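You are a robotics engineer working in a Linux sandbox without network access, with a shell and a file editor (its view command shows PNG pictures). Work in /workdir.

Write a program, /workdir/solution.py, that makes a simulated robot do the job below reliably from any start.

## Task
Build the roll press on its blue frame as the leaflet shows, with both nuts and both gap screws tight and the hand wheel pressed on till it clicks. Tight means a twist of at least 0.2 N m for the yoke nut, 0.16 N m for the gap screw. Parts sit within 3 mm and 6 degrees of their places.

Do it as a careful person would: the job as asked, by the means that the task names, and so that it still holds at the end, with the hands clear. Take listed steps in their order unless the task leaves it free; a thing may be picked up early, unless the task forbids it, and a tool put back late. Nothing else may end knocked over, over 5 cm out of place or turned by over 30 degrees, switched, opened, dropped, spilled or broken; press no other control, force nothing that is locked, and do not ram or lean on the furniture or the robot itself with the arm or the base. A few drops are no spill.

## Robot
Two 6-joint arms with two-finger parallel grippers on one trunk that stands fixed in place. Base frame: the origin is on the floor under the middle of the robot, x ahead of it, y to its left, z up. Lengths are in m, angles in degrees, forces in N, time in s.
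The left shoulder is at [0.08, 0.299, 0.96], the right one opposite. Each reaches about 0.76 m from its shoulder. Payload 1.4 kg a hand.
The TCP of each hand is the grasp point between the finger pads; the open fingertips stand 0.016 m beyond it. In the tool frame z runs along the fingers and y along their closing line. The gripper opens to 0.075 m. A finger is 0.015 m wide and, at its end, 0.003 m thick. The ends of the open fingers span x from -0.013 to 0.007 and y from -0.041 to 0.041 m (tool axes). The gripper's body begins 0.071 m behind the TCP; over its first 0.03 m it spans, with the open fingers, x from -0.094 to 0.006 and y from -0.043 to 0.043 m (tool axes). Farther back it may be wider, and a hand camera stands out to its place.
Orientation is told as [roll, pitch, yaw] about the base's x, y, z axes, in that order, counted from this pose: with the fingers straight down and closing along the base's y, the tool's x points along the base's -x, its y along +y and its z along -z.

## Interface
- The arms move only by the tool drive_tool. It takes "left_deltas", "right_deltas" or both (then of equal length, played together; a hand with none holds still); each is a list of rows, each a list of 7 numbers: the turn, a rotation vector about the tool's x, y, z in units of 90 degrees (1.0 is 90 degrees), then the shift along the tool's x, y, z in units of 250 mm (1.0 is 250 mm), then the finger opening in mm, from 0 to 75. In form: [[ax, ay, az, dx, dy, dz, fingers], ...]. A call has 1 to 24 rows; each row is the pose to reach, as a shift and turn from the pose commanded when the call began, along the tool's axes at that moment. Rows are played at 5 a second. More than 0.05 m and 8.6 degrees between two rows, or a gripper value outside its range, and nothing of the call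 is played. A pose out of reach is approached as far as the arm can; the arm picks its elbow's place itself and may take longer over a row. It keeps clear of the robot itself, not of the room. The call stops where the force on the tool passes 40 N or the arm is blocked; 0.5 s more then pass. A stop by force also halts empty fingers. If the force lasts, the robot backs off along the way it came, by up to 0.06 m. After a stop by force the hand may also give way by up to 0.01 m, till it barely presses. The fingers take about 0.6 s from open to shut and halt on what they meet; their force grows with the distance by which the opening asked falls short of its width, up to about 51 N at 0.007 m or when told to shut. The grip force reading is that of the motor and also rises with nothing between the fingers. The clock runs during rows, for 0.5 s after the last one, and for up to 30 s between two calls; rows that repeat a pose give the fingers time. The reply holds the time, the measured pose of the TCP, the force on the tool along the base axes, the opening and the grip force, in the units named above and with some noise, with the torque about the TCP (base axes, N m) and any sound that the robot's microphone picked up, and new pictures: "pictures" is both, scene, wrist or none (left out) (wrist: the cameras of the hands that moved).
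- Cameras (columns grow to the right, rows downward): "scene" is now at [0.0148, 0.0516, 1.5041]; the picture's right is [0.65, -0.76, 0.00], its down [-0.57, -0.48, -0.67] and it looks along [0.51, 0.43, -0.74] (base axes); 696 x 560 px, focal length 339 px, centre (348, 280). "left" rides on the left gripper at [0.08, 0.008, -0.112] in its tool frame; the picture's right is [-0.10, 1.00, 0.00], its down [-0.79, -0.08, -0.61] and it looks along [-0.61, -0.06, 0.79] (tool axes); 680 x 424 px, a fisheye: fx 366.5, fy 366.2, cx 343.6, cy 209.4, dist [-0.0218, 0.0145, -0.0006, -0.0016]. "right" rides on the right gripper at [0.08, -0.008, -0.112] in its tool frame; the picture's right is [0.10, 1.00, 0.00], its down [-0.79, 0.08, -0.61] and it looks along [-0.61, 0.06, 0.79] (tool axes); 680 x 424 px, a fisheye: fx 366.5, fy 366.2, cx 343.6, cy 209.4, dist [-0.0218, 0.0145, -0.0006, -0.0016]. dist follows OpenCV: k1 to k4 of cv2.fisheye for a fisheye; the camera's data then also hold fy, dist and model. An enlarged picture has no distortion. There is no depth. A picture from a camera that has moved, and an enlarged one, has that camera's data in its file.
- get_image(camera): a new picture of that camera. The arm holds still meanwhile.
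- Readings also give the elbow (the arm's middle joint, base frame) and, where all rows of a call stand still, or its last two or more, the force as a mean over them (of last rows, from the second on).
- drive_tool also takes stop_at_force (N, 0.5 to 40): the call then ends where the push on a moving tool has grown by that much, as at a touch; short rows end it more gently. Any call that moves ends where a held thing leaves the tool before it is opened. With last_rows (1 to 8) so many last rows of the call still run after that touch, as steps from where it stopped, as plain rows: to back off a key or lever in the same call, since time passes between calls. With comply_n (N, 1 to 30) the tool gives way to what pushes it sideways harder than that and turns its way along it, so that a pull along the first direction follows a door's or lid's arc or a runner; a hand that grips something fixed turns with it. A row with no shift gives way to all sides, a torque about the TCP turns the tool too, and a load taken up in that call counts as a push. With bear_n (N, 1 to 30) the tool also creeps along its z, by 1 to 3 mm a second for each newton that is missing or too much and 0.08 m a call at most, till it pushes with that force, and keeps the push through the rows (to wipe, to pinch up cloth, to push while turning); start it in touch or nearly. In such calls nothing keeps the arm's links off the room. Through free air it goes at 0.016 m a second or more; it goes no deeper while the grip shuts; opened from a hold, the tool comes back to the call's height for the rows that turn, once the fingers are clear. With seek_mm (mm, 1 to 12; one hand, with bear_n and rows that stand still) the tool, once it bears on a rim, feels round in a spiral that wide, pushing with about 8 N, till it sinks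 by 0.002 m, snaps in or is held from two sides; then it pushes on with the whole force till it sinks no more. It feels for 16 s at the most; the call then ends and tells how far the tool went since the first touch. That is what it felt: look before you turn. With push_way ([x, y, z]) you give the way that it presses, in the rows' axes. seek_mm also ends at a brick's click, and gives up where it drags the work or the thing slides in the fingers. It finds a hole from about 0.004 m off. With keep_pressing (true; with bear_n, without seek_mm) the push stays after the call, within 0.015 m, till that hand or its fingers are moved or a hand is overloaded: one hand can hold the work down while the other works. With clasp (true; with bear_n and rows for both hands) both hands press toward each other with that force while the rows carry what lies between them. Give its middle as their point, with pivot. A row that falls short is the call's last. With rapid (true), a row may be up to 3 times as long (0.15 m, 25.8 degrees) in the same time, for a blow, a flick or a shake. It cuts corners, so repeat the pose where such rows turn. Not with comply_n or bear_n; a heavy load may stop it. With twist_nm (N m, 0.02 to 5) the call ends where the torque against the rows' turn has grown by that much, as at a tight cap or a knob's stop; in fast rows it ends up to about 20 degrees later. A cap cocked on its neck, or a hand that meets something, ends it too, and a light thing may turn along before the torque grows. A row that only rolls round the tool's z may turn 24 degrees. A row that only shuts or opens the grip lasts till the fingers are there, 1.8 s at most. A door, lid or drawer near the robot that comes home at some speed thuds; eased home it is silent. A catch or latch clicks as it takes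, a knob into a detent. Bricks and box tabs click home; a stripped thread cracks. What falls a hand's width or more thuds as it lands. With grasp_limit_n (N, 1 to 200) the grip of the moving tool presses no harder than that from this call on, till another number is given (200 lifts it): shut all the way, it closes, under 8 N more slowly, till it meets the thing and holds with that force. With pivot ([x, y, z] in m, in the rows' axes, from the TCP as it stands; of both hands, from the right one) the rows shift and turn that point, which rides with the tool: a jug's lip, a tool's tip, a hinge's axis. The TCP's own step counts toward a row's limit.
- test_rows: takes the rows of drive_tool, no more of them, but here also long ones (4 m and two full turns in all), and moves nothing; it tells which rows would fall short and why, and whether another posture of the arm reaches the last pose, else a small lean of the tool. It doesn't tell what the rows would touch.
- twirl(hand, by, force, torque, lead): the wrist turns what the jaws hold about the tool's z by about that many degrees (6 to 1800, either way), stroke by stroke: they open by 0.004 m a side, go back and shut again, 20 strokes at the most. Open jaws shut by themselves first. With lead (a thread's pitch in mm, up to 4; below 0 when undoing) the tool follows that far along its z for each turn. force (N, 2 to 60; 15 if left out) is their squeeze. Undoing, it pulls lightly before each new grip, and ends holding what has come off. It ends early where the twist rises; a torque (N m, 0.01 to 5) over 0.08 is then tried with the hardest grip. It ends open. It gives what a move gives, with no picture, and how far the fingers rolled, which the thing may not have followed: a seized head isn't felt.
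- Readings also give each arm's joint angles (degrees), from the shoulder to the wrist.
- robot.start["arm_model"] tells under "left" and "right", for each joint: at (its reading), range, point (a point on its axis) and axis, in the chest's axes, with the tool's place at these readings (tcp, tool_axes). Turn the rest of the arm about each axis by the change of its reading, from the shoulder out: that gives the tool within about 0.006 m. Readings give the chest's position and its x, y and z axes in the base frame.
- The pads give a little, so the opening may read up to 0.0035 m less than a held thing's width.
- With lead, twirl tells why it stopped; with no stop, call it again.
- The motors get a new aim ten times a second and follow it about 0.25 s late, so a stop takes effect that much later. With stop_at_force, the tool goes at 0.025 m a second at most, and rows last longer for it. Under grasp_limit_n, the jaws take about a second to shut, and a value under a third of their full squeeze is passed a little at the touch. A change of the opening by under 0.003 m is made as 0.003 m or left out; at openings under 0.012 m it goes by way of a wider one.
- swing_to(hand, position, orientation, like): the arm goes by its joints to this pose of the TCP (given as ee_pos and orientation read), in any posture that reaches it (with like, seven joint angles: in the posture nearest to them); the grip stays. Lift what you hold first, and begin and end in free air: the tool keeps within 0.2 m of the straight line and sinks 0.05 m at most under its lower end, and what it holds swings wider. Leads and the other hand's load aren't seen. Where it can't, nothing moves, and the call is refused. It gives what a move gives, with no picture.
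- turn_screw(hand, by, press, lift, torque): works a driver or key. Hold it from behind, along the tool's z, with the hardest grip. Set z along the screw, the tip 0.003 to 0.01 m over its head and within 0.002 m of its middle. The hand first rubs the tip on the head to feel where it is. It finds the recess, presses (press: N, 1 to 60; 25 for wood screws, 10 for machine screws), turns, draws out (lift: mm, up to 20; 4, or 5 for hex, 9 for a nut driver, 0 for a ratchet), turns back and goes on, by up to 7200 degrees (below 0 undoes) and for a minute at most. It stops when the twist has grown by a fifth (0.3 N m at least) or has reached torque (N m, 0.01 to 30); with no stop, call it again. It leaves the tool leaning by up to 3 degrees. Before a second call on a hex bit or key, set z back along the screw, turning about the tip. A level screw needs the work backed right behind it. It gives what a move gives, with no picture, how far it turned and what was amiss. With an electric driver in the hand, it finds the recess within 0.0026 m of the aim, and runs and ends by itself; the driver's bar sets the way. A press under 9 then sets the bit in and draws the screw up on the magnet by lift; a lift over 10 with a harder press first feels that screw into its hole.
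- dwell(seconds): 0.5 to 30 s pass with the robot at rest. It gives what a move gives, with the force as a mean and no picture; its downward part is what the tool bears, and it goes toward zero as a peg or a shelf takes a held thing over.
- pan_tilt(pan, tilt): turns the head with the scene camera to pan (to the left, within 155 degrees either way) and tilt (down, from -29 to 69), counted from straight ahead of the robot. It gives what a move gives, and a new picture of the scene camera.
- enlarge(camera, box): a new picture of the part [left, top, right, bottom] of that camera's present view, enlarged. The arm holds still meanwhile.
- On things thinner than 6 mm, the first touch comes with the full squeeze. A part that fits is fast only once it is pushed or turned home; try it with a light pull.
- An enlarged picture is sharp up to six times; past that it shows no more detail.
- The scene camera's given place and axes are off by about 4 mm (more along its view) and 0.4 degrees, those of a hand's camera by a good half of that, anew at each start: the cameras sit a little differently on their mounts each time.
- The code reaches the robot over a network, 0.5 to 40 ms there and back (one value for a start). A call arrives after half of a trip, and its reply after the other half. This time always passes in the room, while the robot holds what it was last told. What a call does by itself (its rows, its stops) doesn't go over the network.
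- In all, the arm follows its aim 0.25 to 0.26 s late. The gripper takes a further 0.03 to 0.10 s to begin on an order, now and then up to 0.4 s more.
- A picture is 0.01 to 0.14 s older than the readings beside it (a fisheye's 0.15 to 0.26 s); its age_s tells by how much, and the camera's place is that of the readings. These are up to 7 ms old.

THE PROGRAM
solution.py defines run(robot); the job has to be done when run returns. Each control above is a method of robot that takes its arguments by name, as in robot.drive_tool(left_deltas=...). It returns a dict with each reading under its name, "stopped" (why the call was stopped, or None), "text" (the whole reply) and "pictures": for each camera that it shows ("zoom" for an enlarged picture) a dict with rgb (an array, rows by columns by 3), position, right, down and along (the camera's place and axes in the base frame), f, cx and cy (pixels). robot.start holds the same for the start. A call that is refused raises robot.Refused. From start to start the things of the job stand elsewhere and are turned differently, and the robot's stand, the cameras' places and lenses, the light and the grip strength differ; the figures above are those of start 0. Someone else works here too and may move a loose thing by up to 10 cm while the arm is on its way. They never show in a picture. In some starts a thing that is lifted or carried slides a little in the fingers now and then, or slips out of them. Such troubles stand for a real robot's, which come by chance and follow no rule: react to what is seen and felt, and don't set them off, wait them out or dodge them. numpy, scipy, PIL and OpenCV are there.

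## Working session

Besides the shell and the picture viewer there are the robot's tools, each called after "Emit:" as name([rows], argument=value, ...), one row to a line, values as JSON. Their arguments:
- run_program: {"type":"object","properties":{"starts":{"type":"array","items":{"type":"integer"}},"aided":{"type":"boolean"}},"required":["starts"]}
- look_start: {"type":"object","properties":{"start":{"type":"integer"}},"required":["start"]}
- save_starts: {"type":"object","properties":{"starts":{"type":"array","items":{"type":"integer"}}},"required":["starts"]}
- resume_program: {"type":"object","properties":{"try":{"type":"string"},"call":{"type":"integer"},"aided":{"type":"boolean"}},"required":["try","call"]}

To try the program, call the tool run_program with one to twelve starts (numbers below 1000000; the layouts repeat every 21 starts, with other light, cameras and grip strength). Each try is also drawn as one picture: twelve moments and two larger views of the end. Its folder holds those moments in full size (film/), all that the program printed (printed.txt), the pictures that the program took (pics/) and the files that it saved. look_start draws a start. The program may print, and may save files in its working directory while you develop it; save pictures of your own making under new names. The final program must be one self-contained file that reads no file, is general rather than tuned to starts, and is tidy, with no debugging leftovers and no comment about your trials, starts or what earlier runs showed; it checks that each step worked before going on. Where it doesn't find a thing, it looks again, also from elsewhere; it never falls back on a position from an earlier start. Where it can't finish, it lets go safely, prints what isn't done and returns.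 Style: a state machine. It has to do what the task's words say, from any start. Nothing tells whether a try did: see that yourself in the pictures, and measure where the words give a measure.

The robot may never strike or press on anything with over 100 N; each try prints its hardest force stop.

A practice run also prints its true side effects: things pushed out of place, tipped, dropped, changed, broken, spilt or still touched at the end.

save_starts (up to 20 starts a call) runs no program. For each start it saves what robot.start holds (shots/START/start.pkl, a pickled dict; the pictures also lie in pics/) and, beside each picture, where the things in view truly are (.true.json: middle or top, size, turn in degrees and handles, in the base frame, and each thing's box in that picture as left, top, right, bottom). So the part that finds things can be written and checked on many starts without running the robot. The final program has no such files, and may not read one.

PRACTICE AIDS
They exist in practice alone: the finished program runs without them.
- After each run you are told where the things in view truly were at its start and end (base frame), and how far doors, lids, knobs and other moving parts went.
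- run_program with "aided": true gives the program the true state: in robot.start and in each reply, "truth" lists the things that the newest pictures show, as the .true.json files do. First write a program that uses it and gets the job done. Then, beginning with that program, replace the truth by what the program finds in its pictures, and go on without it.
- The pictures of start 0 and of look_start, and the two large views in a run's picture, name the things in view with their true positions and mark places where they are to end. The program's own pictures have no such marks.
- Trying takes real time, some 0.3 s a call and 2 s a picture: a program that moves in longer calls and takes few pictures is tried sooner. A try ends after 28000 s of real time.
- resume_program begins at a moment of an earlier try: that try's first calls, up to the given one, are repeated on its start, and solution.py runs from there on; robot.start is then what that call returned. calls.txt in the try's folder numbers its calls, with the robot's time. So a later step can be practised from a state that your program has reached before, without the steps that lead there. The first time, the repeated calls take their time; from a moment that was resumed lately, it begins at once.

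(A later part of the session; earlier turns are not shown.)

```bash
cd /workdir && cat src/f_arm.py src/g_find.py
```

```text
# ---------------------------------------------------------------- moving an arm

class Trouble(Exception):
    """A step did not work."""


class Slipped(Trouble):
    """The held part has left the fingers."""


FRICTION = np.array([0.42, 0.34, 0.1, 0.85, 0.88, 0.9]) * DEG  # how far each joint trails its aim, unloaded
FRICTION_RISE = np.array([0.12, 0.117, 0.155, 0.33, 0.33, 0.33]) * DEG  # and how much farther for each N m
MASSES = [(1, (0, 0, 0.13), 1.47), (2, (0.12, 0, 0.054), 0.98), (3, (0.055, 0, 0), 0.47), (4, (0.03, 0, 0), 0.4),
          (5, (0.09, 0, -0.005), 0.75)]  # link, place on it, kg
STIFFNESS = np.array([80.0, 80, 80, 10, 10, 10])  # of the motors, N m per radian
RIGIDITY = np.array([1500.0, 1500, 1500, 400, 200, 200])  # of the links, whose bending no reading shows
PLAY = 0.21 * DEG  # half of the first joint's backlash, which no reading shows either
SCATTER = np.array([0.2, 0.25, 0.2, 0.2, 0.15, 0.15]) * DEG  # of a joint's smallest moves
STRAIGHTEST = FOREARM_BEND + 15 * DEG
USUAL = np.array([0, 27, 94, 61, 90, 0]) * DEG
JOINT = np.eye(6)

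# What the pictures teach about an arm: where its base stands, the errors of its joint readings, the error
# of its camera's mount, a rest that changes with the posture, and where the first joint lies in its backlash.
BASE, OFFSETS, LENS, LOCAL, SLACK = slice(0, 3), slice(3, 9), slice(9, 15), slice(15, 21), 21
DOUBTS = np.r_[[8 * MM] * 3, np.array([1.5, 1.5, 1.5, 4, 3, 3]) * DEG, [2.5 * MM] * 3, [0.3 * DEG] * 3,
               [1.2 * MM] * 3, [0.2 * DEG] * 3, 0.15 * DEG]


class Arm:
    """One arm in the press frame's coordinates. It aims past each joint's friction, and learns its own errors."""

    def __init__(self, robot, hand):
        self.robot, self.hand, self.base = robot, hand, np.eye(4)
        self.lens = View(robot.start["pictures"][hand])
        self.mount = inv(read_pose(robot.start, hand)) @ self.lens.told
        self.state, self.doubt = np.zeros(len(DOUBTS)), np.diag(DOUBTS ** 2)
        self.q, self.sag = read_joints(robot.start, hand), np.zeros(6)
        self.aim, self.aim_known = forward(hand, self.q), False
        self.opening, self.weight, self.centre = 75 * MM, 0.0, np.zeros(3)
        self.trims = np.zeros((2, 6))  # what the friction differs by, for rising and for falling angles
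        self.note(robot.start)

    # ---- where it is

    def stand(self, base):
        """Set where the robot stands. The readings are made to fit best in the usual posture, whatever the joints' errors."""
        self.base = base
        mix = np.eye(len(DOUBTS))
        mix[BASE, OFFSETS] = -self.slopes(USUAL)[:3]
        self.doubt = mix @ np.diag(DOUBTS ** 2) @ mix.T

    def angles(self, state=None):
        return self.q + self.sag + (self.state if state is None else state)[SLACK] * JOINT[0]

    def tool(self, q=None, state=None):
        q, x = self.angles(state) if q is None else q, self.state if state is None else state
        return shifted(step_pose(self.base @ forward(self.hand, q + x[OFFSETS]), x[LOCAL]), x[BASE])

    def eye(self, state=None):
        """The camera's pose in tool axes."""
        return step_pose(self.mount, (self.state if state is None else state)[LENS])

    def camera(self, state=None):
        return self.tool(state=state) @ self.eye(state)

    def solve(self, T):
        """The joint angles for a tool pose, and how far they keep from their limits (below 0: out of reach)."""
        x = self.state
        q, span = inverse(self.hand, inv(self.base) @ step_pose(shifted(T, -x[BASE]), -x[LOCAL]))
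        q = q - x[OFFSETS]
        room = min((q - JOINT_RANGE[:, 0]).min(), (JOINT_RANGE[:, 1] - q).min(), q[2] - STRAIGHTEST)
        return q, min(room, 100 * (UPPER_ARM + FOREARM - 1 * MM - span))

    def slopes(self, q, point=None):
        """How a point of the tool and the tool's axes move with the joints, in the frame's axes."""
        J = np.kron(np.eye(2), self.base[:3, :3]) @ jacobian(self.hand, q + self.state[OFFSETS])
        if point is not None:
            J[:3] -= skew(point - self.tool(q)[:3, 3]) @ J[3:]
        return J

    def effort(self, q, push=0.0):
        """The joints' torques for the load in the hand and for a push (force and torque) of the tool."""
        lift = self.weight * EZ
        return self.slopes(q).T @ (np.r_[lift, np.cross(self.tool(q)[:3, :3] @ self.centre, lift)] + push)

    def friction(self, q, push=0.0):
        frames, axes = links(self.hand, q + self.state[OFFSETS])
        torques = self.effort(q, push)
        for link, place, mass in MASSES:
            for j in range(link + 1):
                torques[j] += np.cross(apply(frames[link], place) - frames[j][:3, 3], 9.81 * mass * EZ) @ axes[j]
        return FRICTION + FRICTION_RISE * np.abs(torques) + (self.trims[0] - self.trims[1]) / 2

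    def note(self, reply, way=()):
        """Take in a reply; `way` lists the first joint's angles on the way there."""
        q = read_joints(reply, self.hand)
        turns = np.diff([self.q[0], *way, q[0]])
        keep = np.ones(len(DOUBTS))
        keep[LOCAL] = np.exp(-norm(q - self.q))
        self.state = self.state * keep
        for turn in turns:
            slack = self.state[SLACK]
            self.state[SLACK] = np.clip(slack - turn, min(slack, -PLAY), max(slack, PLAY))
        if np.abs(turns[-3:]).max() > 1.5 * DEG:
            self.state[SLACK] *= 0.3
        keep[SLACK] = np.exp(-(np.abs(turns).sum() / (0.8 * DEG)) ** 2)
        self.doubt = self.doubt * np.outer(keep, keep) + np.diag((1 - keep ** 2) * DOUBTS ** 2)
        self.q, self.sag, self.width = q, -self.effort(q) / RIGIDITY, reply[self.hand + "_grip_width"]
        self.force = self.base[:3, :3] @ reply.get(self.hand + "_mean force", reply[self.hand + "_ft_force"])
        self.torque = self.base[:3, :3] @ reply[self.hand + "_ft_torque"]
        self.stopped = reply.get("stopped")
        if self.stopped:
            self.aim, self.aim_known = forward(self.hand, q), False
            if "left the tool" in self.stopped:
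                raise Slipped

    # ---- moving

    def swing(self, q):
        """Go by the robot's own path; afterwards its aim is known again."""
        T = forward(self.hand, q)
        reply = self.robot.swing_to(hand=self.hand, position=T[:3, 3].tolist(), orientation=told_orientation(T))
        self.aim, self.aim_known = T, True
        self.note(reply)

    def send(self, aims, way=(), openings=None, **options):
        """Play aims for the motors, one a row; rows are added where they lie too far apart."""
        longest = np.array([48 * MM, 8.3 * DEG]) * (3 if options.get("rapid") else 1)
        last, rows = self.aim, []
        for q, opening in zip(aims, openings or [self.opening] * len(aims)):
            step = pose_step(last, forward(self.hand, q))
            n = int(max(np.linalg.norm(step.reshape(2, 3), axis=1) / longest)) + 1
            rows += [(step_pose(last, step * (i + 1) / n), opening) for i in range(n)]
            last = rows[-1][0]
        for chunk in np.array_split(range(len(rows)), (len(rows) + 23) // 24):
            steps = [(pose_step(self.aim, rows[i][0]), rows[i][1]) for i in chunk]
            deltas = [np.r_[step[3:] / (90 * DEG), step[:3] / 0.25, opening / MM].tolist() for step, opening in steps]
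            self.aim, self.opening = rows[chunk[-1]]
            self.note(self.robot.drive_tool(**{self.hand + "_deltas": deltas}, **options), way)
            way = ()
            if self.stopped:
                break

    def resting(self, q):
        """The aim under which the joints stay at these angles. Friction bears part of a heavy load."""
        effort = self.effort(q)
        borne = 0.5 * ramp(self.weight, 4, 6) * np.sign(effort) * self.friction(q) * (0, 1, 1, 1, 0, 0)
        return self.aiming(q, 0) - borne

    def aiming(self, q, way, push=0.0):
        """The aim under which the joints, each moving its way, come to these angles."""
        return q + self.effort(q) / RIGIDITY + self.effort(q, push) / STIFFNESS + self.trims.mean(0) + way * self.friction(q, push)

    def leading(self, route, push=0.0):
        """For the steps of a route: which way each joint goes, the motors' angles, and the aims that bring them there."""
        steps = np.diff(route, axis=0)
        ways = np.sign(steps) * (np.abs(steps) > 0.01 * DEG) * (np.ptp(route, axis=0) > 0.04 * DEG)
        for before, way in zip(ways, ways[1:]):
            way[way == 0] = before[way == 0]
        motors = route[1:] + np.where(ways[:, :1] == 0, -self.state[SLACK], ways[:, :1] * PLAY) * JOINT[0]
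        return ways, motors, [self.aiming(q, way, push) for q, way in zip(motors, ways)]

    def follow(self, route, push=0.0, free=True, **options):
        """Lead the joints through these angles and leave them free of strain. A free move refines the trims."""
        route = np.vstack([self.angles(), route])
        ways, motors, aims = self.leading(route, push)
        if len(aims) > 1:
            aims = [aims[0] - route[1] + route[0], *aims, aims[-1]]
        self.send([*aims, aims[-1], self.resting(motors[-1])], motors[:-1, 0], **options)
        trace("follow", self, route=route, ways=ways, push=push, trims=self.trims.copy())  # DEV
        if free and not self.stopped:
            stuck = np.abs(self.angles() - route[0]) < 0.04 * DEG
            short = np.clip(motors[-1] - self.q - self.sag, -0.5 * DEG, 0.5 * DEG)
            change = (0.5 * short + 0.05 * DEG * stuck * ways[-1]) * (1 if len(ways) == 1 else 0.5)
            self.trims = np.clip(self.trims + change * np.array([ways[-1] > 0, ways[-1] < 0]), -1.2 * DEG, 1.2 * DEG)

    def line(self, T, stride=12 * MM):
        """The joint angles along the straight way to a pose."""
        start = self.tool()
        step = pose_step(start, T)
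        n = int(max(norm(step[:3]) / stride, norm(step[3:]) / (4 * DEG))) + 1
        return [self.solve(step_pose(start, step * (i + 1) / n))[0] for i in range(n)]

    def go(self, T, stride=12 * MM, **options):
        self.follow(self.line(T, stride), **options)

    def miss(self, T, point):
        """The shift of a point that rides with the tool (given at the goal), and the turn, that are left to do."""
        D = T @ inv(self.tool())
        return np.r_[point - apply(inv(D), point), rotvec(D[:3, :3])]

    def settle(self, T, point, weights, tries=8):
        """Creep up on a pose until the weighted miss is under 1; tells the number of moves that it made.
        Each move scatters, so few joints take part."""
        for moves in range(tries + 1):
            error = weights @ self.miss(T, point)
            if norm(error) < 1 or moves == tries:
                trace("settled", self, miss=self.miss(T, point), size=norm(error), tries=moves)  # DEV
                return moves
            q = self.angles()
            J = weights @ self.slopes(q, point)
            choices = []
            for code in range(1, 64):
                part = (code >> np.arange(6)) % 2 > 0
                step = np.zeros(6)
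                step[part] = np.linalg.lstsq(J[:, part], error, rcond=None)[0]
                scatter = (J[:, part] * (SCATTER + 0.1 * np.abs(step))[part]) ** 2
                choices.append((norm(error - J @ step) ** 2 + 0.15 * scatter.sum(), code, step))
            self.follow([q + min(choices)[2]])

    def grip(self, opening, **options):
        self.opening = float(np.clip(opening, 0, 75 * MM))
        row = [0.0] * 6 + [self.opening / MM]
        self.note(self.robot.drive_tool(**{self.hand + "_deltas": [row] * 2}, **options))
        trace("grip", self)  # DEV

    # ---- looking

    def look(self, points=None, least=110):
        """A picture of the hand camera: all of it, or enlarged to the part that holds the points."""
        if points is None:
            picture = self.robot.get_image(camera=self.hand)["pictures"][self.hand]
        else:
            extent = self.lens.extent
            uv = np.clip(self.lens.at(self.camera()).project(points), 0, extent)
            half = np.clip(np.ptp(uv, axis=0).max(), least, extent[1] - 4) / 2
            middle = np.clip((uv.min(0) + uv.max(0)) / 2, half, extent - half)
            box = np.r_[middle - half, middle + half].astype(int).tolist()
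            picture = self.robot.enlarge(camera=self.hand, box=box)["pictures"]["zoom"]
        return View(picture, self.camera())

    def locate(self, view, shape, T, doubt, blockers, search=0.0, least=0.3):
        """Fit a thing that stands near the pose T; a good fit also improves the arm's calibration."""
        def apparent(state):
            return view.T @ inv(self.camera(state)) @ T

        def slopes(state):
            at = apparent(state)
            return np.array([pose_step(at, apparent(state + 1e-6 * e)) for e in np.eye(len(state))]).T * 1e6

        H = slopes(self.state)
        prior = np.linalg.inv(H @ self.doubt @ H.T + doubt)
        fit = search_pose(shape, T, prior, view, blockers, search)
        if fit.share < least:
            return fit
        noise = doubt + np.linalg.inv(fit.info - prior + spread(100, 100)) + np.linalg.inv(spread(0.15, 0.03))
        state = self.state
        for _ in range(3):
            H = slopes(state)
            surprise = np.linalg.solve(H @ self.doubt @ H.T + noise, pose_step(apparent(state), fit.T) + H @ (state - self.state))
            state = self.state + self.doubt @ H.T @ surprise
        trace("locate", self, share=fit.share, step=pose_step(T, fit.T), chi=surprise @ (H @ self.doubt @ H.T + noise) @ surprise)  # DEV
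        self.doubt = self.doubt - self.doubt @ H.T @ np.linalg.solve(H @ self.doubt @ H.T + noise, H @ self.doubt)
        self.state = state
        fit.T = self.camera() @ inv(view.T) @ fit.T
        view.T = self.camera()
        return fit
# ---------------------------------------------------------------- finding things on the bench

class Look:
    """How a part is recognised: the colour, place and size of its most striking patch, and how it lies."""

    def __init__(self, colour, patch, size, height, yaws, spins=(0,), sure=0.5):
        self.colour, self.patch, self.size, self.height = colour, np.array(patch) * MM, size * MM, height * MM
        self.yaws, self.spins, self.sure = np.array(yaws) * DEG, np.array(spins) * DEG, sure


HALF_TURN = range(-90, 90, 15)
LOOKS = {"lower half": Look("bronze", (0, 0, 9), 30, 0, HALF_TURN),
         "upper half": Look("bronze", (0, 0, 9), 30, 0, HALF_TURN),
         "double": Look("bronze", (0, 0, 17), 30, 0, HALF_TURN),
         "nut": Look("bronze", (0, 0, 11), 30, 0, [0]),
         "yoke": Look("yellow", (0, 62, 6), 44, 0, range(0, 360, 5)),
         "screw": Look("red", (0, 0, 46), 28, 4, range(0, 30, 6)),
         "table": Look("white", (0, 0, 30), 44, 0, range(-90, 90, 10)),
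         "wheel": Look("black", (0, 10, 0), 40, 36, range(0, 360, 10), (0, 6.4, 12.9, 19.3), 0.45),
         "lower roll": Look("black", (0, 85, 0), 22, 31, range(0, 360, 3), sure=0.35),
         "upper roll": Look("black", (0, 85, 0), 22, 31, range(0, 360, 3), sure=0.35)}
BENCH_AREA = np.array([[-0.27, -0.55], [0.28, 0.48]])  # where parts are sought, in the frame's axes
BENCH_HEIGHT = 0.74  # of a usual workbench; the fit of the frame tells the true one


def scale_at(view, point):
    """Pixels per metre at a point."""
    return view.f[0] / norm(point - view.T[:3, 3])


def hidden(view, point, blockers):
    return any(shape.hides(apply(inv(T), view.T[:3, 3]), apply(inv(T), [point]), grow)[0] for shape, T, grow in blockers)


def footing(T):
    """The level pose on the bench under T, turned as its y axis is."""
    return pose((T[0, 3], T[1, 3], 0), rot(np.arctan2(-T[0, 1], T[1, 1]) * EZ))


def patches(view, colour, size, height):
    """The places on the bench where a patch of this colour and size stands out in the picture."""
    cell = 2 * MM
    axes = [np.arange(BENCH_AREA[0, i], BENCH_AREA[1, i], cell) for i in range(2)]
    ground = np.stack(np.broadcast_arrays(axes[0][:, None], axes[1], height), -1)
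    uv = view.project(ground)
    seen = view.inside(uv, 5)
    image = sample(view.smooth(1.5), uv)
    plain = likeness(image, "grey")
    if (seen & (plain > 0.5)).sum() < 200:
        return []
    light = np.log(image.mean(-1) + 15)
    light -= np.median(light[seen & (plain > 0.5)])
    mask = {"white": plain * ramp(light, 0.12, 0.3), "black": plain * ramp(light, -0.45, -0.85)}.get(colour, likeness(image, colour))

    def blurred(values, width):
        return cv2.GaussianBlur(values.astype(np.float32), (0, 0), width / cell)

    inner = blurred(mask, 0.3 * size)
    around = [np.roll(inner, np.rint(0.8 * size / cell * p).astype(int), (0, 1)) for p in polygon(12, 1)]
    merit = inner - np.max([np.minimum(a, b) for a, b in zip(around[:6], around[6:])], 0)
    bench = blurred(plain * (np.abs(light + 0.08) < 0.28), 0.03)
    peaks = (inner == cv2.dilate(inner, np.ones((7, 7)))) & (merit > 0.2) & (bench > 0.22) & seen
    return ground[peaks]


def spill(view, shape, T, colour):
    """How much of the shape's colour lies right beside its silhouette."""
    outlines = [cv2.convexHull(view.project(apply(T, c)).astype(np.float32))[:, 0] for c in shape.corners]
    width = max(2, int(1.5 * MM * scale_at(view, T[:3, 3])))
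    low = np.clip(np.vstack(outlines).min(0).astype(int) - 4 * width, 0, view.extent - 2)
    high = np.clip(np.vstack(outlines).max(0).astype(int) + 4 * width, low + 1, view.extent)
    mask = np.zeros((high - low)[::-1], np.uint8)
    for outline in outlines:
        cv2.fillConvexPoly(mask, np.rint(outline - low).astype(np.int32), 1)
    away = cv2.distanceTransform(1 - mask, cv2.DIST_L2, 3)
    beside = view.smooth(0.7)[low[1]:high[1], low[0]:high[0]][(away > width) & (away <= 3 * width)]
    return float(likeness(beside, colour).mean()) if len(beside) else 0.0


def grooved(view, T, height):
    """Whether the top of a bearing shows the lights and shades of a groove."""
    top = np.stack(np.broadcast_arrays(np.linspace(-11, 11, 23), np.array([[-6], [0], [6]]), height), -1) * MM
    light = sample(view.smooth(0.7), view.project(apply(T, top))).mean((0, 2)) + 15
    return light.max() > 1.3 * light.min()


def match(view, kind, patch, blockers):
    """The best fit of one kind of part at a patch, or None."""
    shape, look = SHAPES[kind], LOOKS[kind]
    scale = scale_at(view, patch)
    centre = view.on_level(view.project(patch), look.height + look.patch[2])
    blockers = [b for b in blockers if norm((b[1][:3, 3] - centre)[:2]) < b[0].size + shape.size + 0.1]
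    tries = []
    for yaw in look.yaws:
        T = pose(centre, rot(yaw * EZ)) @ pose(-look.patch)
        shift, merit = best_slide(view, [(shape, T)], blockers, 0.4 * look.size * scale, 1.3 * MM * scale)
        tries.append((merit, shifted(T, view.on_level(view.project(centre) + shift, centre[2]) - centre)))
    tries.sort(key=lambda t: -t[0])
    fits = []
    for merit, T in tries[:2]:
        stand = [(STANDS[kind], footing(T), 0)] if kind in STANDS else []
        for spin in look.spins if merit > 0.25 else []:
            prior = spread((5, 5, 1), (0.5, 10 if len(look.spins) > 1 else 0.5, 10))
            fit = fit_pose(shape, T @ pose(R=rot(spin * EY)), prior, [view], blockers + stand, max(5, 3 * MM * scale))
            if look.colour == "bronze":
                fit.merit -= 1.5 * spill(view, shape, fit.T, look.colour)
            fits.append(fit)
    return max(fits, key=lambda fit: fit.merit, default=None)


def identify(view, kinds, patch, blockers):
    """Which of the kinds lies at a patch, with its fit; None if the picture shows none of them surely."""
    fits = [(kind, match(view, kind, patch, blockers)) for kind in kinds if kind != "upper roll"]
    kind, fit = max(fits, key=lambda f: f[1].merit if f[1] else 0)
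    if fit is None or fit.merit < LOOKS[kind].sure:
        return None
    if kind in ("lower half", "upper half"):
        kind = "lower half" if grooved(view, fit.T, HALF_HIGH) else "upper half"
    return kind, fit


def roll_kind(view, T, blockers):
    """Which of the two rolls lies at T: the upper one has the long end. None if that end is not in view."""
    tip = apply(T, (0, -SHAFT_END * MM, 0))
    if hidden(view, tip, blockers) or not view.inside(view.project(tip), 8):
        return None
    share = fit_pose(SHAFT, T, spread(1, 0.3), [view], blockers, 2 * MM * scale_at(view, tip)).share
    note("shaft", round(share, 2))  # DEV
    return "upper roll" if share > 0.3 else "lower roll"


def detect(views, kinds, blockers, near=None):
    """The parts of these kinds that the pictures show on the bench, as (kind, fit), the surest first."""
    found = []
    for colour, size in sorted({(LOOKS[k].colour, LOOKS[k].size) for k in kinds}, key=lambda g: -g[1]):
        rivals = [k for k in LOOKS if (LOOKS[k].colour, LOOKS[k].size) == (colour, size)]
        height = LOOKS[rivals[0]].height + LOOKS[rivals[0]].patch[2]
        seeds = [(view, p) for view in views for p in patches(view, colour, size, height)]
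        seeds.sort(key=lambda s: np.abs(s[0].project(s[1]) / s[0].extent - 0.5).max())
        tried = []
        for view, patch in seeds:
            known = blockers + [(SHAPES[k], fit.T, 2 * MM) for k, fit in found]
            if sum(norm(patch - p) < 0.3 * size for p in tried) > 1 or hidden(view, patch, known):
                continue
            if near is None or norm((patch - near[0])[:2]) < near[1]:
                tried.append(patch)
                found += filter(None, [identify(view, rivals, patch, blockers)])
    return sorted(found, key=lambda f: -f[1].merit)


def enlarged(robot, wide, points):
    """The part of the scene camera's picture that holds the points, posed as `wide` is; None if they are outside."""
    uv = wide.project(points)
    low, high = np.maximum(uv.min(0), 0), np.minimum(uv.max(0), wide.extent)
    if (high - low).min() < 30:
        return None
    view = View(robot.enlarge(camera="scene", box=np.r_[low, high].astype(int).tolist())["pictures"]["zoom"])
    return view.at(wide.T @ inv(wide.told) @ view.told)


def around(point, radius, heights=(0, 0.06)):
    """The corners of a box about a point."""
    radius = np.broadcast_to(radius, 2)
    return np.array([point + (i * radius[0], j * radius[1], z) for i in (-1, 1) for j in (-1, 1) for z in heights])


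def find_frame(robot, wide):
    """The blue frame's pose in the robot's base frame, with its front toward the robot; None if it is not in view."""
    mask = cv2.morphologyEx((likeness(wide.smooth(0.7), "blue") > 0.5).astype(np.uint8), cv2.MORPH_CLOSE, np.ones((3, 3)))
    _, _, stats, centres = cv2.connectedComponentsWithStats(mask)
    for blob in 1 + np.argsort(-stats[1:, cv2.CC_STAT_AREA]):
        spot = wide.on_level(centres[blob], BENCH_HEIGHT + 0.025) - 0.025 * EZ
        if norm(spot[:2]) > 1.1 or stats[blob, cv2.CC_STAT_AREA] / scale_at(wide, spot) ** 2 < 0.008:
            continue
        view = enlarged(robot, wide, around(spot, 0.14, (0, 0.1)))
        if view is None:
            continue
        scale, tries = scale_at(view, spot), []
        for yaw in np.arctan2(spot[1], spot[0]) + np.arange(-88, 90, 4) * DEG:
            T = pose(spot, rot(yaw * EZ))
            shift, merit = best_slide(view, [(FRAME, T)], [], 0.04 * scale, 2.5 * MM * scale)
            tries.append((merit, shifted(T, view.on_level(view.project(spot) + shift, spot[2]) - spot)))
        T = max(tries, key=lambda t: t[0])[1]
        fit = fit_pose(FRAME, T, spread(25, (0.4, 0.4, 4)), [view], [], 8 * MM * scale)
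        if fit.share > 0.5:
            return fit.T
    return None
```

```bash
cd /workdir && cat src/h_plan.py
```

```text
# ---------------------------------------------------------------- planning

class Seat:
    """A place in the press. Counted back along `way`: where the part meets its guides, and how high it may be let go."""

    def __init__(self, kind, name, at, entry, drop, way=-EZ):
        self.kind, self.name, self.T = kind, name, pose(np.array(at) * MM)
        self.entry, self.drop, self.way = entry * MM, drop * MM, way

    def at(self, rise):
        return shifted(self.T, -rise * self.way)


def press_seats():
    lower, upper = SILL_TOP + HALF_HIGH, SILL_TOP + HALF_HIGH + DOUBLE_HIGH
    yoke_top, screw_tip = POST_TOP + YOKE_HIGH, upper + HALF_HIGH

    def pair(kind, z, entry, drop, x=0.0):
        return [Seat(kind, f"{name} {kind}", (-side * x, side * STAND_Y, z), entry, drop) for name, side in SIDE.items()]

    return [*pair("lower half", SILL_TOP, POST_TOP - SILL_TOP, 45),
            Seat("lower roll", "lower roll", (0, 0, lower), 7, 0),
            *pair("double", lower, POST_TOP - lower, 28),
            Seat("upper roll", "upper roll", (0, 0, upper), 7, 0),
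            *pair("upper half", upper, POST_TOP - upper, 13),
            Seat("yoke", "yoke", (0, 0, POST_TOP), STUD_TOP - POST_TOP, 5),
            *pair("nut", yoke_top, STUD_TOP - yoke_top, 0, STUD_X),
            *pair("screw", screw_tip, yoke_top - screw_tip, 0),
            Seat("table", "rear table", (BLOCK_X, 0, BLOCK_TOP), PEG_TOP - BLOCK_TOP, 5),
            Seat("table", "front table", (-BLOCK_X, 0, BLOCK_TOP), PEG_TOP - BLOCK_TOP, 5),
            Seat("wheel", "hand wheel", (0, -81.5 - HUB_END, upper), SHAFT_END - 81.5, 0, EY)]


THREADED = ("nut", "screw")


def resting_pose(kind, T):
    """The pose T, set level on the bench or on the part's stand."""
    level = shifted(footing(T), LOOKS[kind].height * EZ)
    return level @ pose(R=rot(pose_step(level, T)[4] * EY)) if kind == "wheel" else level


class Part:
    """A loose part on the bench."""

    def __init__(self, kind, T):
        self.kind, self.shape = kind, SHAPES[kind]
        self.T = resting_pose(kind, T @ pose(R=rot(np.pi * EZ)) if kind == "yoke" and T[0, 0] < 0 else T)


class Grip:
    """The tool's pose in a part's axes, with a spot of the finger pads (x, z) on a point of the part."""

    def __init__(self, point, bearing, tilt, width, cost=0.0, pad=(0, 8)):
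        self.T = pose(np.array(point) * MM, tool_axes(tilt * DEG, bearing * DEG)) @ pose((-pad[0] * MM, 0, -pad[1] * MM))
        self.width, self.cost = width * MM, cost + 3 * (max(0, tilt - 20) / 35) ** 2 + max(0, 10 - tilt) / 30
        self.wide = min(self.width + 14 * MM, 75 * MM)
        self.loose = self.width + 6 * MM


def grips(kind):
    tilts = range(-20, 71, 5)
    if kind in ("lower half", "upper half", "double"):
        top = DOUBLE_HIGH if kind == "double" else HALF_HIGH
        spots = [(0, -5, 0), (-6, -4.5, 0.2), (-11, -3.5, 0.6), (-9, 0, 1.0)]
        return [Grip((x, 0, top + z), 0, tilt, 25, cost) for x, z, cost in spots for tilt in tilts]
    if kind in ("lower roll", "upper roll"):
        return [Grip((0, 8, 0), b, tilt, 32.8, abs(tilt) / 60, (-3, 4)) for b in (-90, 90) for tilt in range(-10, 41, 10)]
    if kind == "yoke":
        arms = [Grip((x, y, 12), b, tilt, 24, 3) for x in (-27, 27) for y in (-66, 66) for b in (0, 180) for tilt in tilts]
        return arms + [Grip((0, 0, 12), b, tilt, 24.2) for b in (-90, 90) for tilt in tilts]
    if kind == "nut":
        return [Grip((0, 0, 13.5), 0, tilt, 23.2, pad=(1, 10)) for tilt in tilts]
    if kind == "screw":
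        return [Grip((0, 0, 46), 0, tilt, 30.2) for tilt in tilts]
    if kind == "table":
        spots = [(0, 32, 0), (-9, 33, 0.3), (9, 33, 0.3), (-16, 35, 1), (15, 37, 1)]
        across = [Grip((0, y, 32), 90, tilt, 41.8, 1.5) for y in (0, -18) for tilt in tilts]
        return [Grip((x, 0, z), 0, tilt, 54, cost) for x, z, cost in spots for tilt in tilts] + across
    return [Grip((0, 7, 0), b, tilt, 60.8, 1.5 - b * tilt / 3600, (-3, 4)) for b in (-90, 90) for tilt in range(0, 51, 10)]


def likenesses(kind):
    """The turns that leave a part as it is."""
    if kind in ("nut", "screw"):
        return [pose(R=rot(a * DEG * EZ)) for a in range(0, 360, 10)]
    if kind in ("lower roll", "upper roll", "wheel"):
        return [pose(R=rot(a * DEG * EY)) for a in range(-90, 91, 5)]
    return [pose(R=rot(a * DEG * EZ)) for a in ([0] if kind == "yoke" else [0, 180])]


def gap(shape, T, solids, cap=6 * MM):
    """The least distance between a shape and the solids, up to `cap`."""
    least = cap
    for other, place in solids:
        D = inv(place) @ T
        if norm(apply(D, shape.middle) - other.middle) < shape.size + other.size + cap:
            least = min(least, other.distance(apply(D, shape.skin), cap), shape.distance(apply(inv(D), other.cloud), cap))
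    return least


def lowest(shape, T):
    return apply(T, shape.cloud)[:, 2].min()


def strain(arm, poses):
    """The cost of standing in these poses; inf if one is out of reach."""
    room = min(arm.solve(T)[1] for T in poses)
    return np.inf if room < 0 else 2 * max(0, 1 - room / (15 * DEG)) ** 2


def crowding(least):
    return np.inf if least < 1.5 * MM else 3 * max(0, 1 - least / (6 * MM)) ** 2


def hover_over(kind):
    """How far the hand rises from a grip until the part, or the fingers, are clear."""
    return {"screw": 40, "wheel": 55, "table": 35, "yoke": 30}.get(kind, 38) * MM


def bench_cost(arm, grip, T, kind, solids, bound):
    """The cost of coming down on a part on the bench with the tool at T."""
    hand = hand_shape(arm.hand, grip.wide)
    cost = strain(arm, [T, shifted(T, hover_over(kind) * EZ)]) + 2 * abs(T[2, 1]) ** 2
    least = lowest(hand, T) + 2 * MM
    for rise in (0, 12, 25, 40):
        if cost + crowding(least) < bound:
            least = min(least, gap(hand, shifted(T, rise * MM * EZ), solids))
    return cost + crowding(least)


def seat_cost(arm, grip, seat, held, solids, bound):
    """The cost of bringing a part to its seat with the tool at `held` in its axes, and the rise at which to let go."""
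    hand = hand_shape(arm.hand, grip.loose)
    cost = strain(arm, [seat.at(rise) @ held for rise in (seat.drop, approach_rise(seat))]) + 2 * abs(held[2, 1]) ** 2
    least, best = 6 * MM, (np.inf, 0.0)
    rises = np.r_[np.arange(approach_rise(seat), seat.drop, -15 * MM), np.linspace(seat.drop, 0, 1 + int(seat.drop / (2.4 * MM)))]
    for rise in rises:
        if cost + crowding(least) >= min(bound, best[0]):
            break
        least = min(least, gap(hand, seat.at(rise) @ held, solids))
        if rise <= seat.drop:
            best = min(best, (cost + crowding(least) + 2 * rise / max(seat.drop, MM), rise))
    return best


def sweep(arm, seat, grip, solids):
    """The widest range of bearings over which a grip can turn a threaded part, on all its way down."""
    hand = hand_shape(arm.hand, grip.loose)
    best, run = [0.0], []
    for bearing in np.arange(-180, 180, 5) * DEG:
        poses = [seat.at(rise) @ pose(R=rot(bearing * EZ)) @ grip.T for rise in (0, approach_rise(seat))]
        free = min(arm.solve(T)[1] for T in poses) > 8 * DEG and min(gap(hand, T, solids) for T in poses) > 3 * MM
        run = run + [bearing] if free else []
        best = max(best, run, key=len)
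    return best[0], best[-1]


def approach_rise(seat):
    """The rise from which a part comes straight to its seat."""
    top = {"lower roll": STUD_TOP + 16, "upper roll": STUD_TOP + 16, "yoke": STUD_TOP + 20, "table": 55}.get(seat.kind, STUD_TOP + 8) * MM
    return seat.entry + 10 * MM if seat.kind == "wheel" else top - seat.T[2, 3]


class Plan:
    """Which arm takes which part with which grip; `take` and `give` are the tool's poses in part and seat axes."""

    def __init__(self, cost, arm, part, grip, take, seat, give, release):
        self.cost, self.arm, self.part, self.grip, self.take = cost, arm, part, grip, take
        self.seat, self.give, self.release = seat, give, release


def best_plan(arms, parts, seat, solids_without):
    """The cheapest way to bring one of the parts to the seat, or None. `solids_without(part)` lists the obstacles."""
    best, bound = None, 14.0
    turns = likenesses(seat.kind)
    for arm in arms:
        for grip in sorted(grips(seat.kind), key=lambda g: g.cost):
            holds = [turn @ grip.T for turn in turns]
            takes = [(strain(arm, [part.T @ h]), i, j) for i, part in enumerate(parts) for j, h in enumerate(holds)]
            gives = [(strain(arm, [seat.at(seat.entry) @ h]) + 2 * h[2, 1] ** 2, j) for j, h in enumerate(holds)]
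            there, give, release = bound - grip.cost - min(takes)[0], None, 0.0
            if seat.kind in THREADED and min(gives)[0] < there:
                low, high = sweep(arm, seat, grip, solids_without(None))
                gives, there, give = [], max(0, 400 * DEG / (high - low + DEG) - 5), pose(R=rot(high * EZ)) @ grip.T
            for least, j in sorted(gives):
                if least < there:
                    cost, rise = seat_cost(arm, grip, seat, holds[j], solids_without(parts[min(takes)[1]]), there)
                    if cost < there:
                        there, give, release = cost, holds[j], rise
            for least, i, j in sorted(takes) if give is not None else []:
                if grip.cost + there + least < bound:
                    solids = solids_without(None)
                    cost = grip.cost + there + bench_cost(arm, grip, parts[i].T @ holds[j], seat.kind, solids, bound - grip.cost - there)
                    if cost < bound:
                        best, bound = Plan(cost, arm, parts[i], grip, holds[j], seat, give, release), cost
    return best


class Winding:
    """How an arm turns a threaded part: with this grip, in strokes from the bearing `high` to `low`."""

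    def __init__(self, arm, seat, grip, low, high):
        self.arm, self.seat, self.grip, self.low, self.high = arm, seat, grip, low, high
        self.bias = np.zeros(3)  # by how much the hand must aim off to take the part in the middle

    def tool(self, bearing, rise):
        return self.seat.at(rise) @ pose(R=rot(bearing * EZ)) @ pose(self.bias) @ self.grip.T

    def arc(self, first, last, rise, stride):
        """The joint angles from one bearing to another, with a gentle start and end."""
        pace = np.r_[0, 0.5, np.ones(max(1, int(abs(last - first) / stride))), 0.5]
        return np.array([self.arm.solve(self.tool(first + (last - first) * s, rise))[0] for s in np.cumsum(pace) / pace.sum()])


def best_winding(arms, seat, solids):
    """The arm and grip with the longest stroke; of equal ones, the most upright."""
    choices = [Winding(arm, seat, grip, *sweep(arm, seat, grip, solids)) for grip in grips(seat.kind)[4::2] for arm in arms]
    best = max(choices, key=lambda w: min(w.high - w.low, 130 * DEG) - 10 * DEG * w.grip.cost)
    spare = max(0, best.high - best.low - 130 * DEG) / 2
    return Winding(best.arm, seat, best.grip, best.low + spare, best.high - spare)


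class Bench:
    """What stands where: the press as far as it is built, the loose parts, their stands, the leaflet, the robot's chest."""

    def __init__(self, base):
        self.base = base
        self.press, self.parts, self.stands = [(FRAME, np.eye(4))], [], []

    def add(self, part):
        self.parts.append(part)
        place = footing(part.T)
        if part.kind in STANDS and all(norm((place - T)[:3, 3]) > 15 * MM for _, T in self.stands):
            self.stands.append((STANDS[part.kind], place))

    def visible(self, without=None):
        return self.press + self.stands + [(p.shape, p.T) for p in self.parts if p is not without]

    def solids(self, without=None):
        return self.visible(without) + [(LEAFLET, np.eye(4)), (CHEST, self.base)]


def ascent(arm, q, bodies, height):
    """The joint angles on the way up from q until everything in the hand is above `height`."""
    route = [q]
    while len(route) < 30 and min(lowest(shape, arm.tool(route[-1]) @ place) for shape, place in bodies) < height:
        q, room = arm.solve(shifted(arm.tool(route[-1]), 10 * MM * EZ))
        route.append(q if room > 8 * DEG else route[-1] - 1 * DEG * np.eye(6)[1])
    return route


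def paced(arm, route, stride=32 * MM):
    """The route in even steps, one a row, with a gentle start and end."""
    poses = [arm.tool(q) for q in route]
    steps = [pose_step(a, b) for a, b in zip(poses, poses[1:])]
    along = np.cumsum([0] + [max(norm(s[:3]) / stride, norm(s[3:]) / (6.5 * DEG), 1e-6) for s in steps])
    pace = np.ones(int(along[-1] + 2.3))
    pace[[0, -1]] = 0.35
    marks = np.cumsum(pace) / pace.sum() * along[-1]
    return np.array([np.interp(marks, along, joint) for joint in np.transpose(route)]).T


def passage(arm, goal, bodies, solids):
    """The lowest route to the joint angles `goal` that keeps the bodies in the hand clear of the solids."""
    def room(q):
        T = arm.tool(q)
        return min(min(gap(shape, T @ place, solids, 20 * MM), lowest(shape, T @ place)) for shape, place in bodies)

    start = arm.angles()
    near = norm((arm.tool(goal) - arm.tool())[:2, 3]) < 50 * MM
    routes = []
    for height in np.array([0] * near + [80, 110, 140, 170, 200, 240]) * MM:
        up, down = ascent(arm, start, bodies, height), ascent(arm, goal, bodies, height)
        across = np.linspace(up[-1], down[-1], 3 + int(np.abs(up[-1] - down[-1]).max() / (2 * DEG)))
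        route = up + list(across[1:-1]) + down[::-1]
        least = min(room(q) for q in across)
        routes.append((least, route))
        if least >= (min(room(start), room(goal)) - 1 * MM if height == 0 else 15 * MM):
            return paced(arm, route)
    return paced(arm, max(routes, key=lambda r: r[0])[1])


def viewpoint(arm, target, tilt, bearing, distance):
    """The tool's pose from which the hand camera looks straight at the target."""
    R = tool_axes(tilt, bearing)
    return pose(target - R @ (arm.mount[:3, 3] + distance * arm.mount[:3, 2]), R)
```

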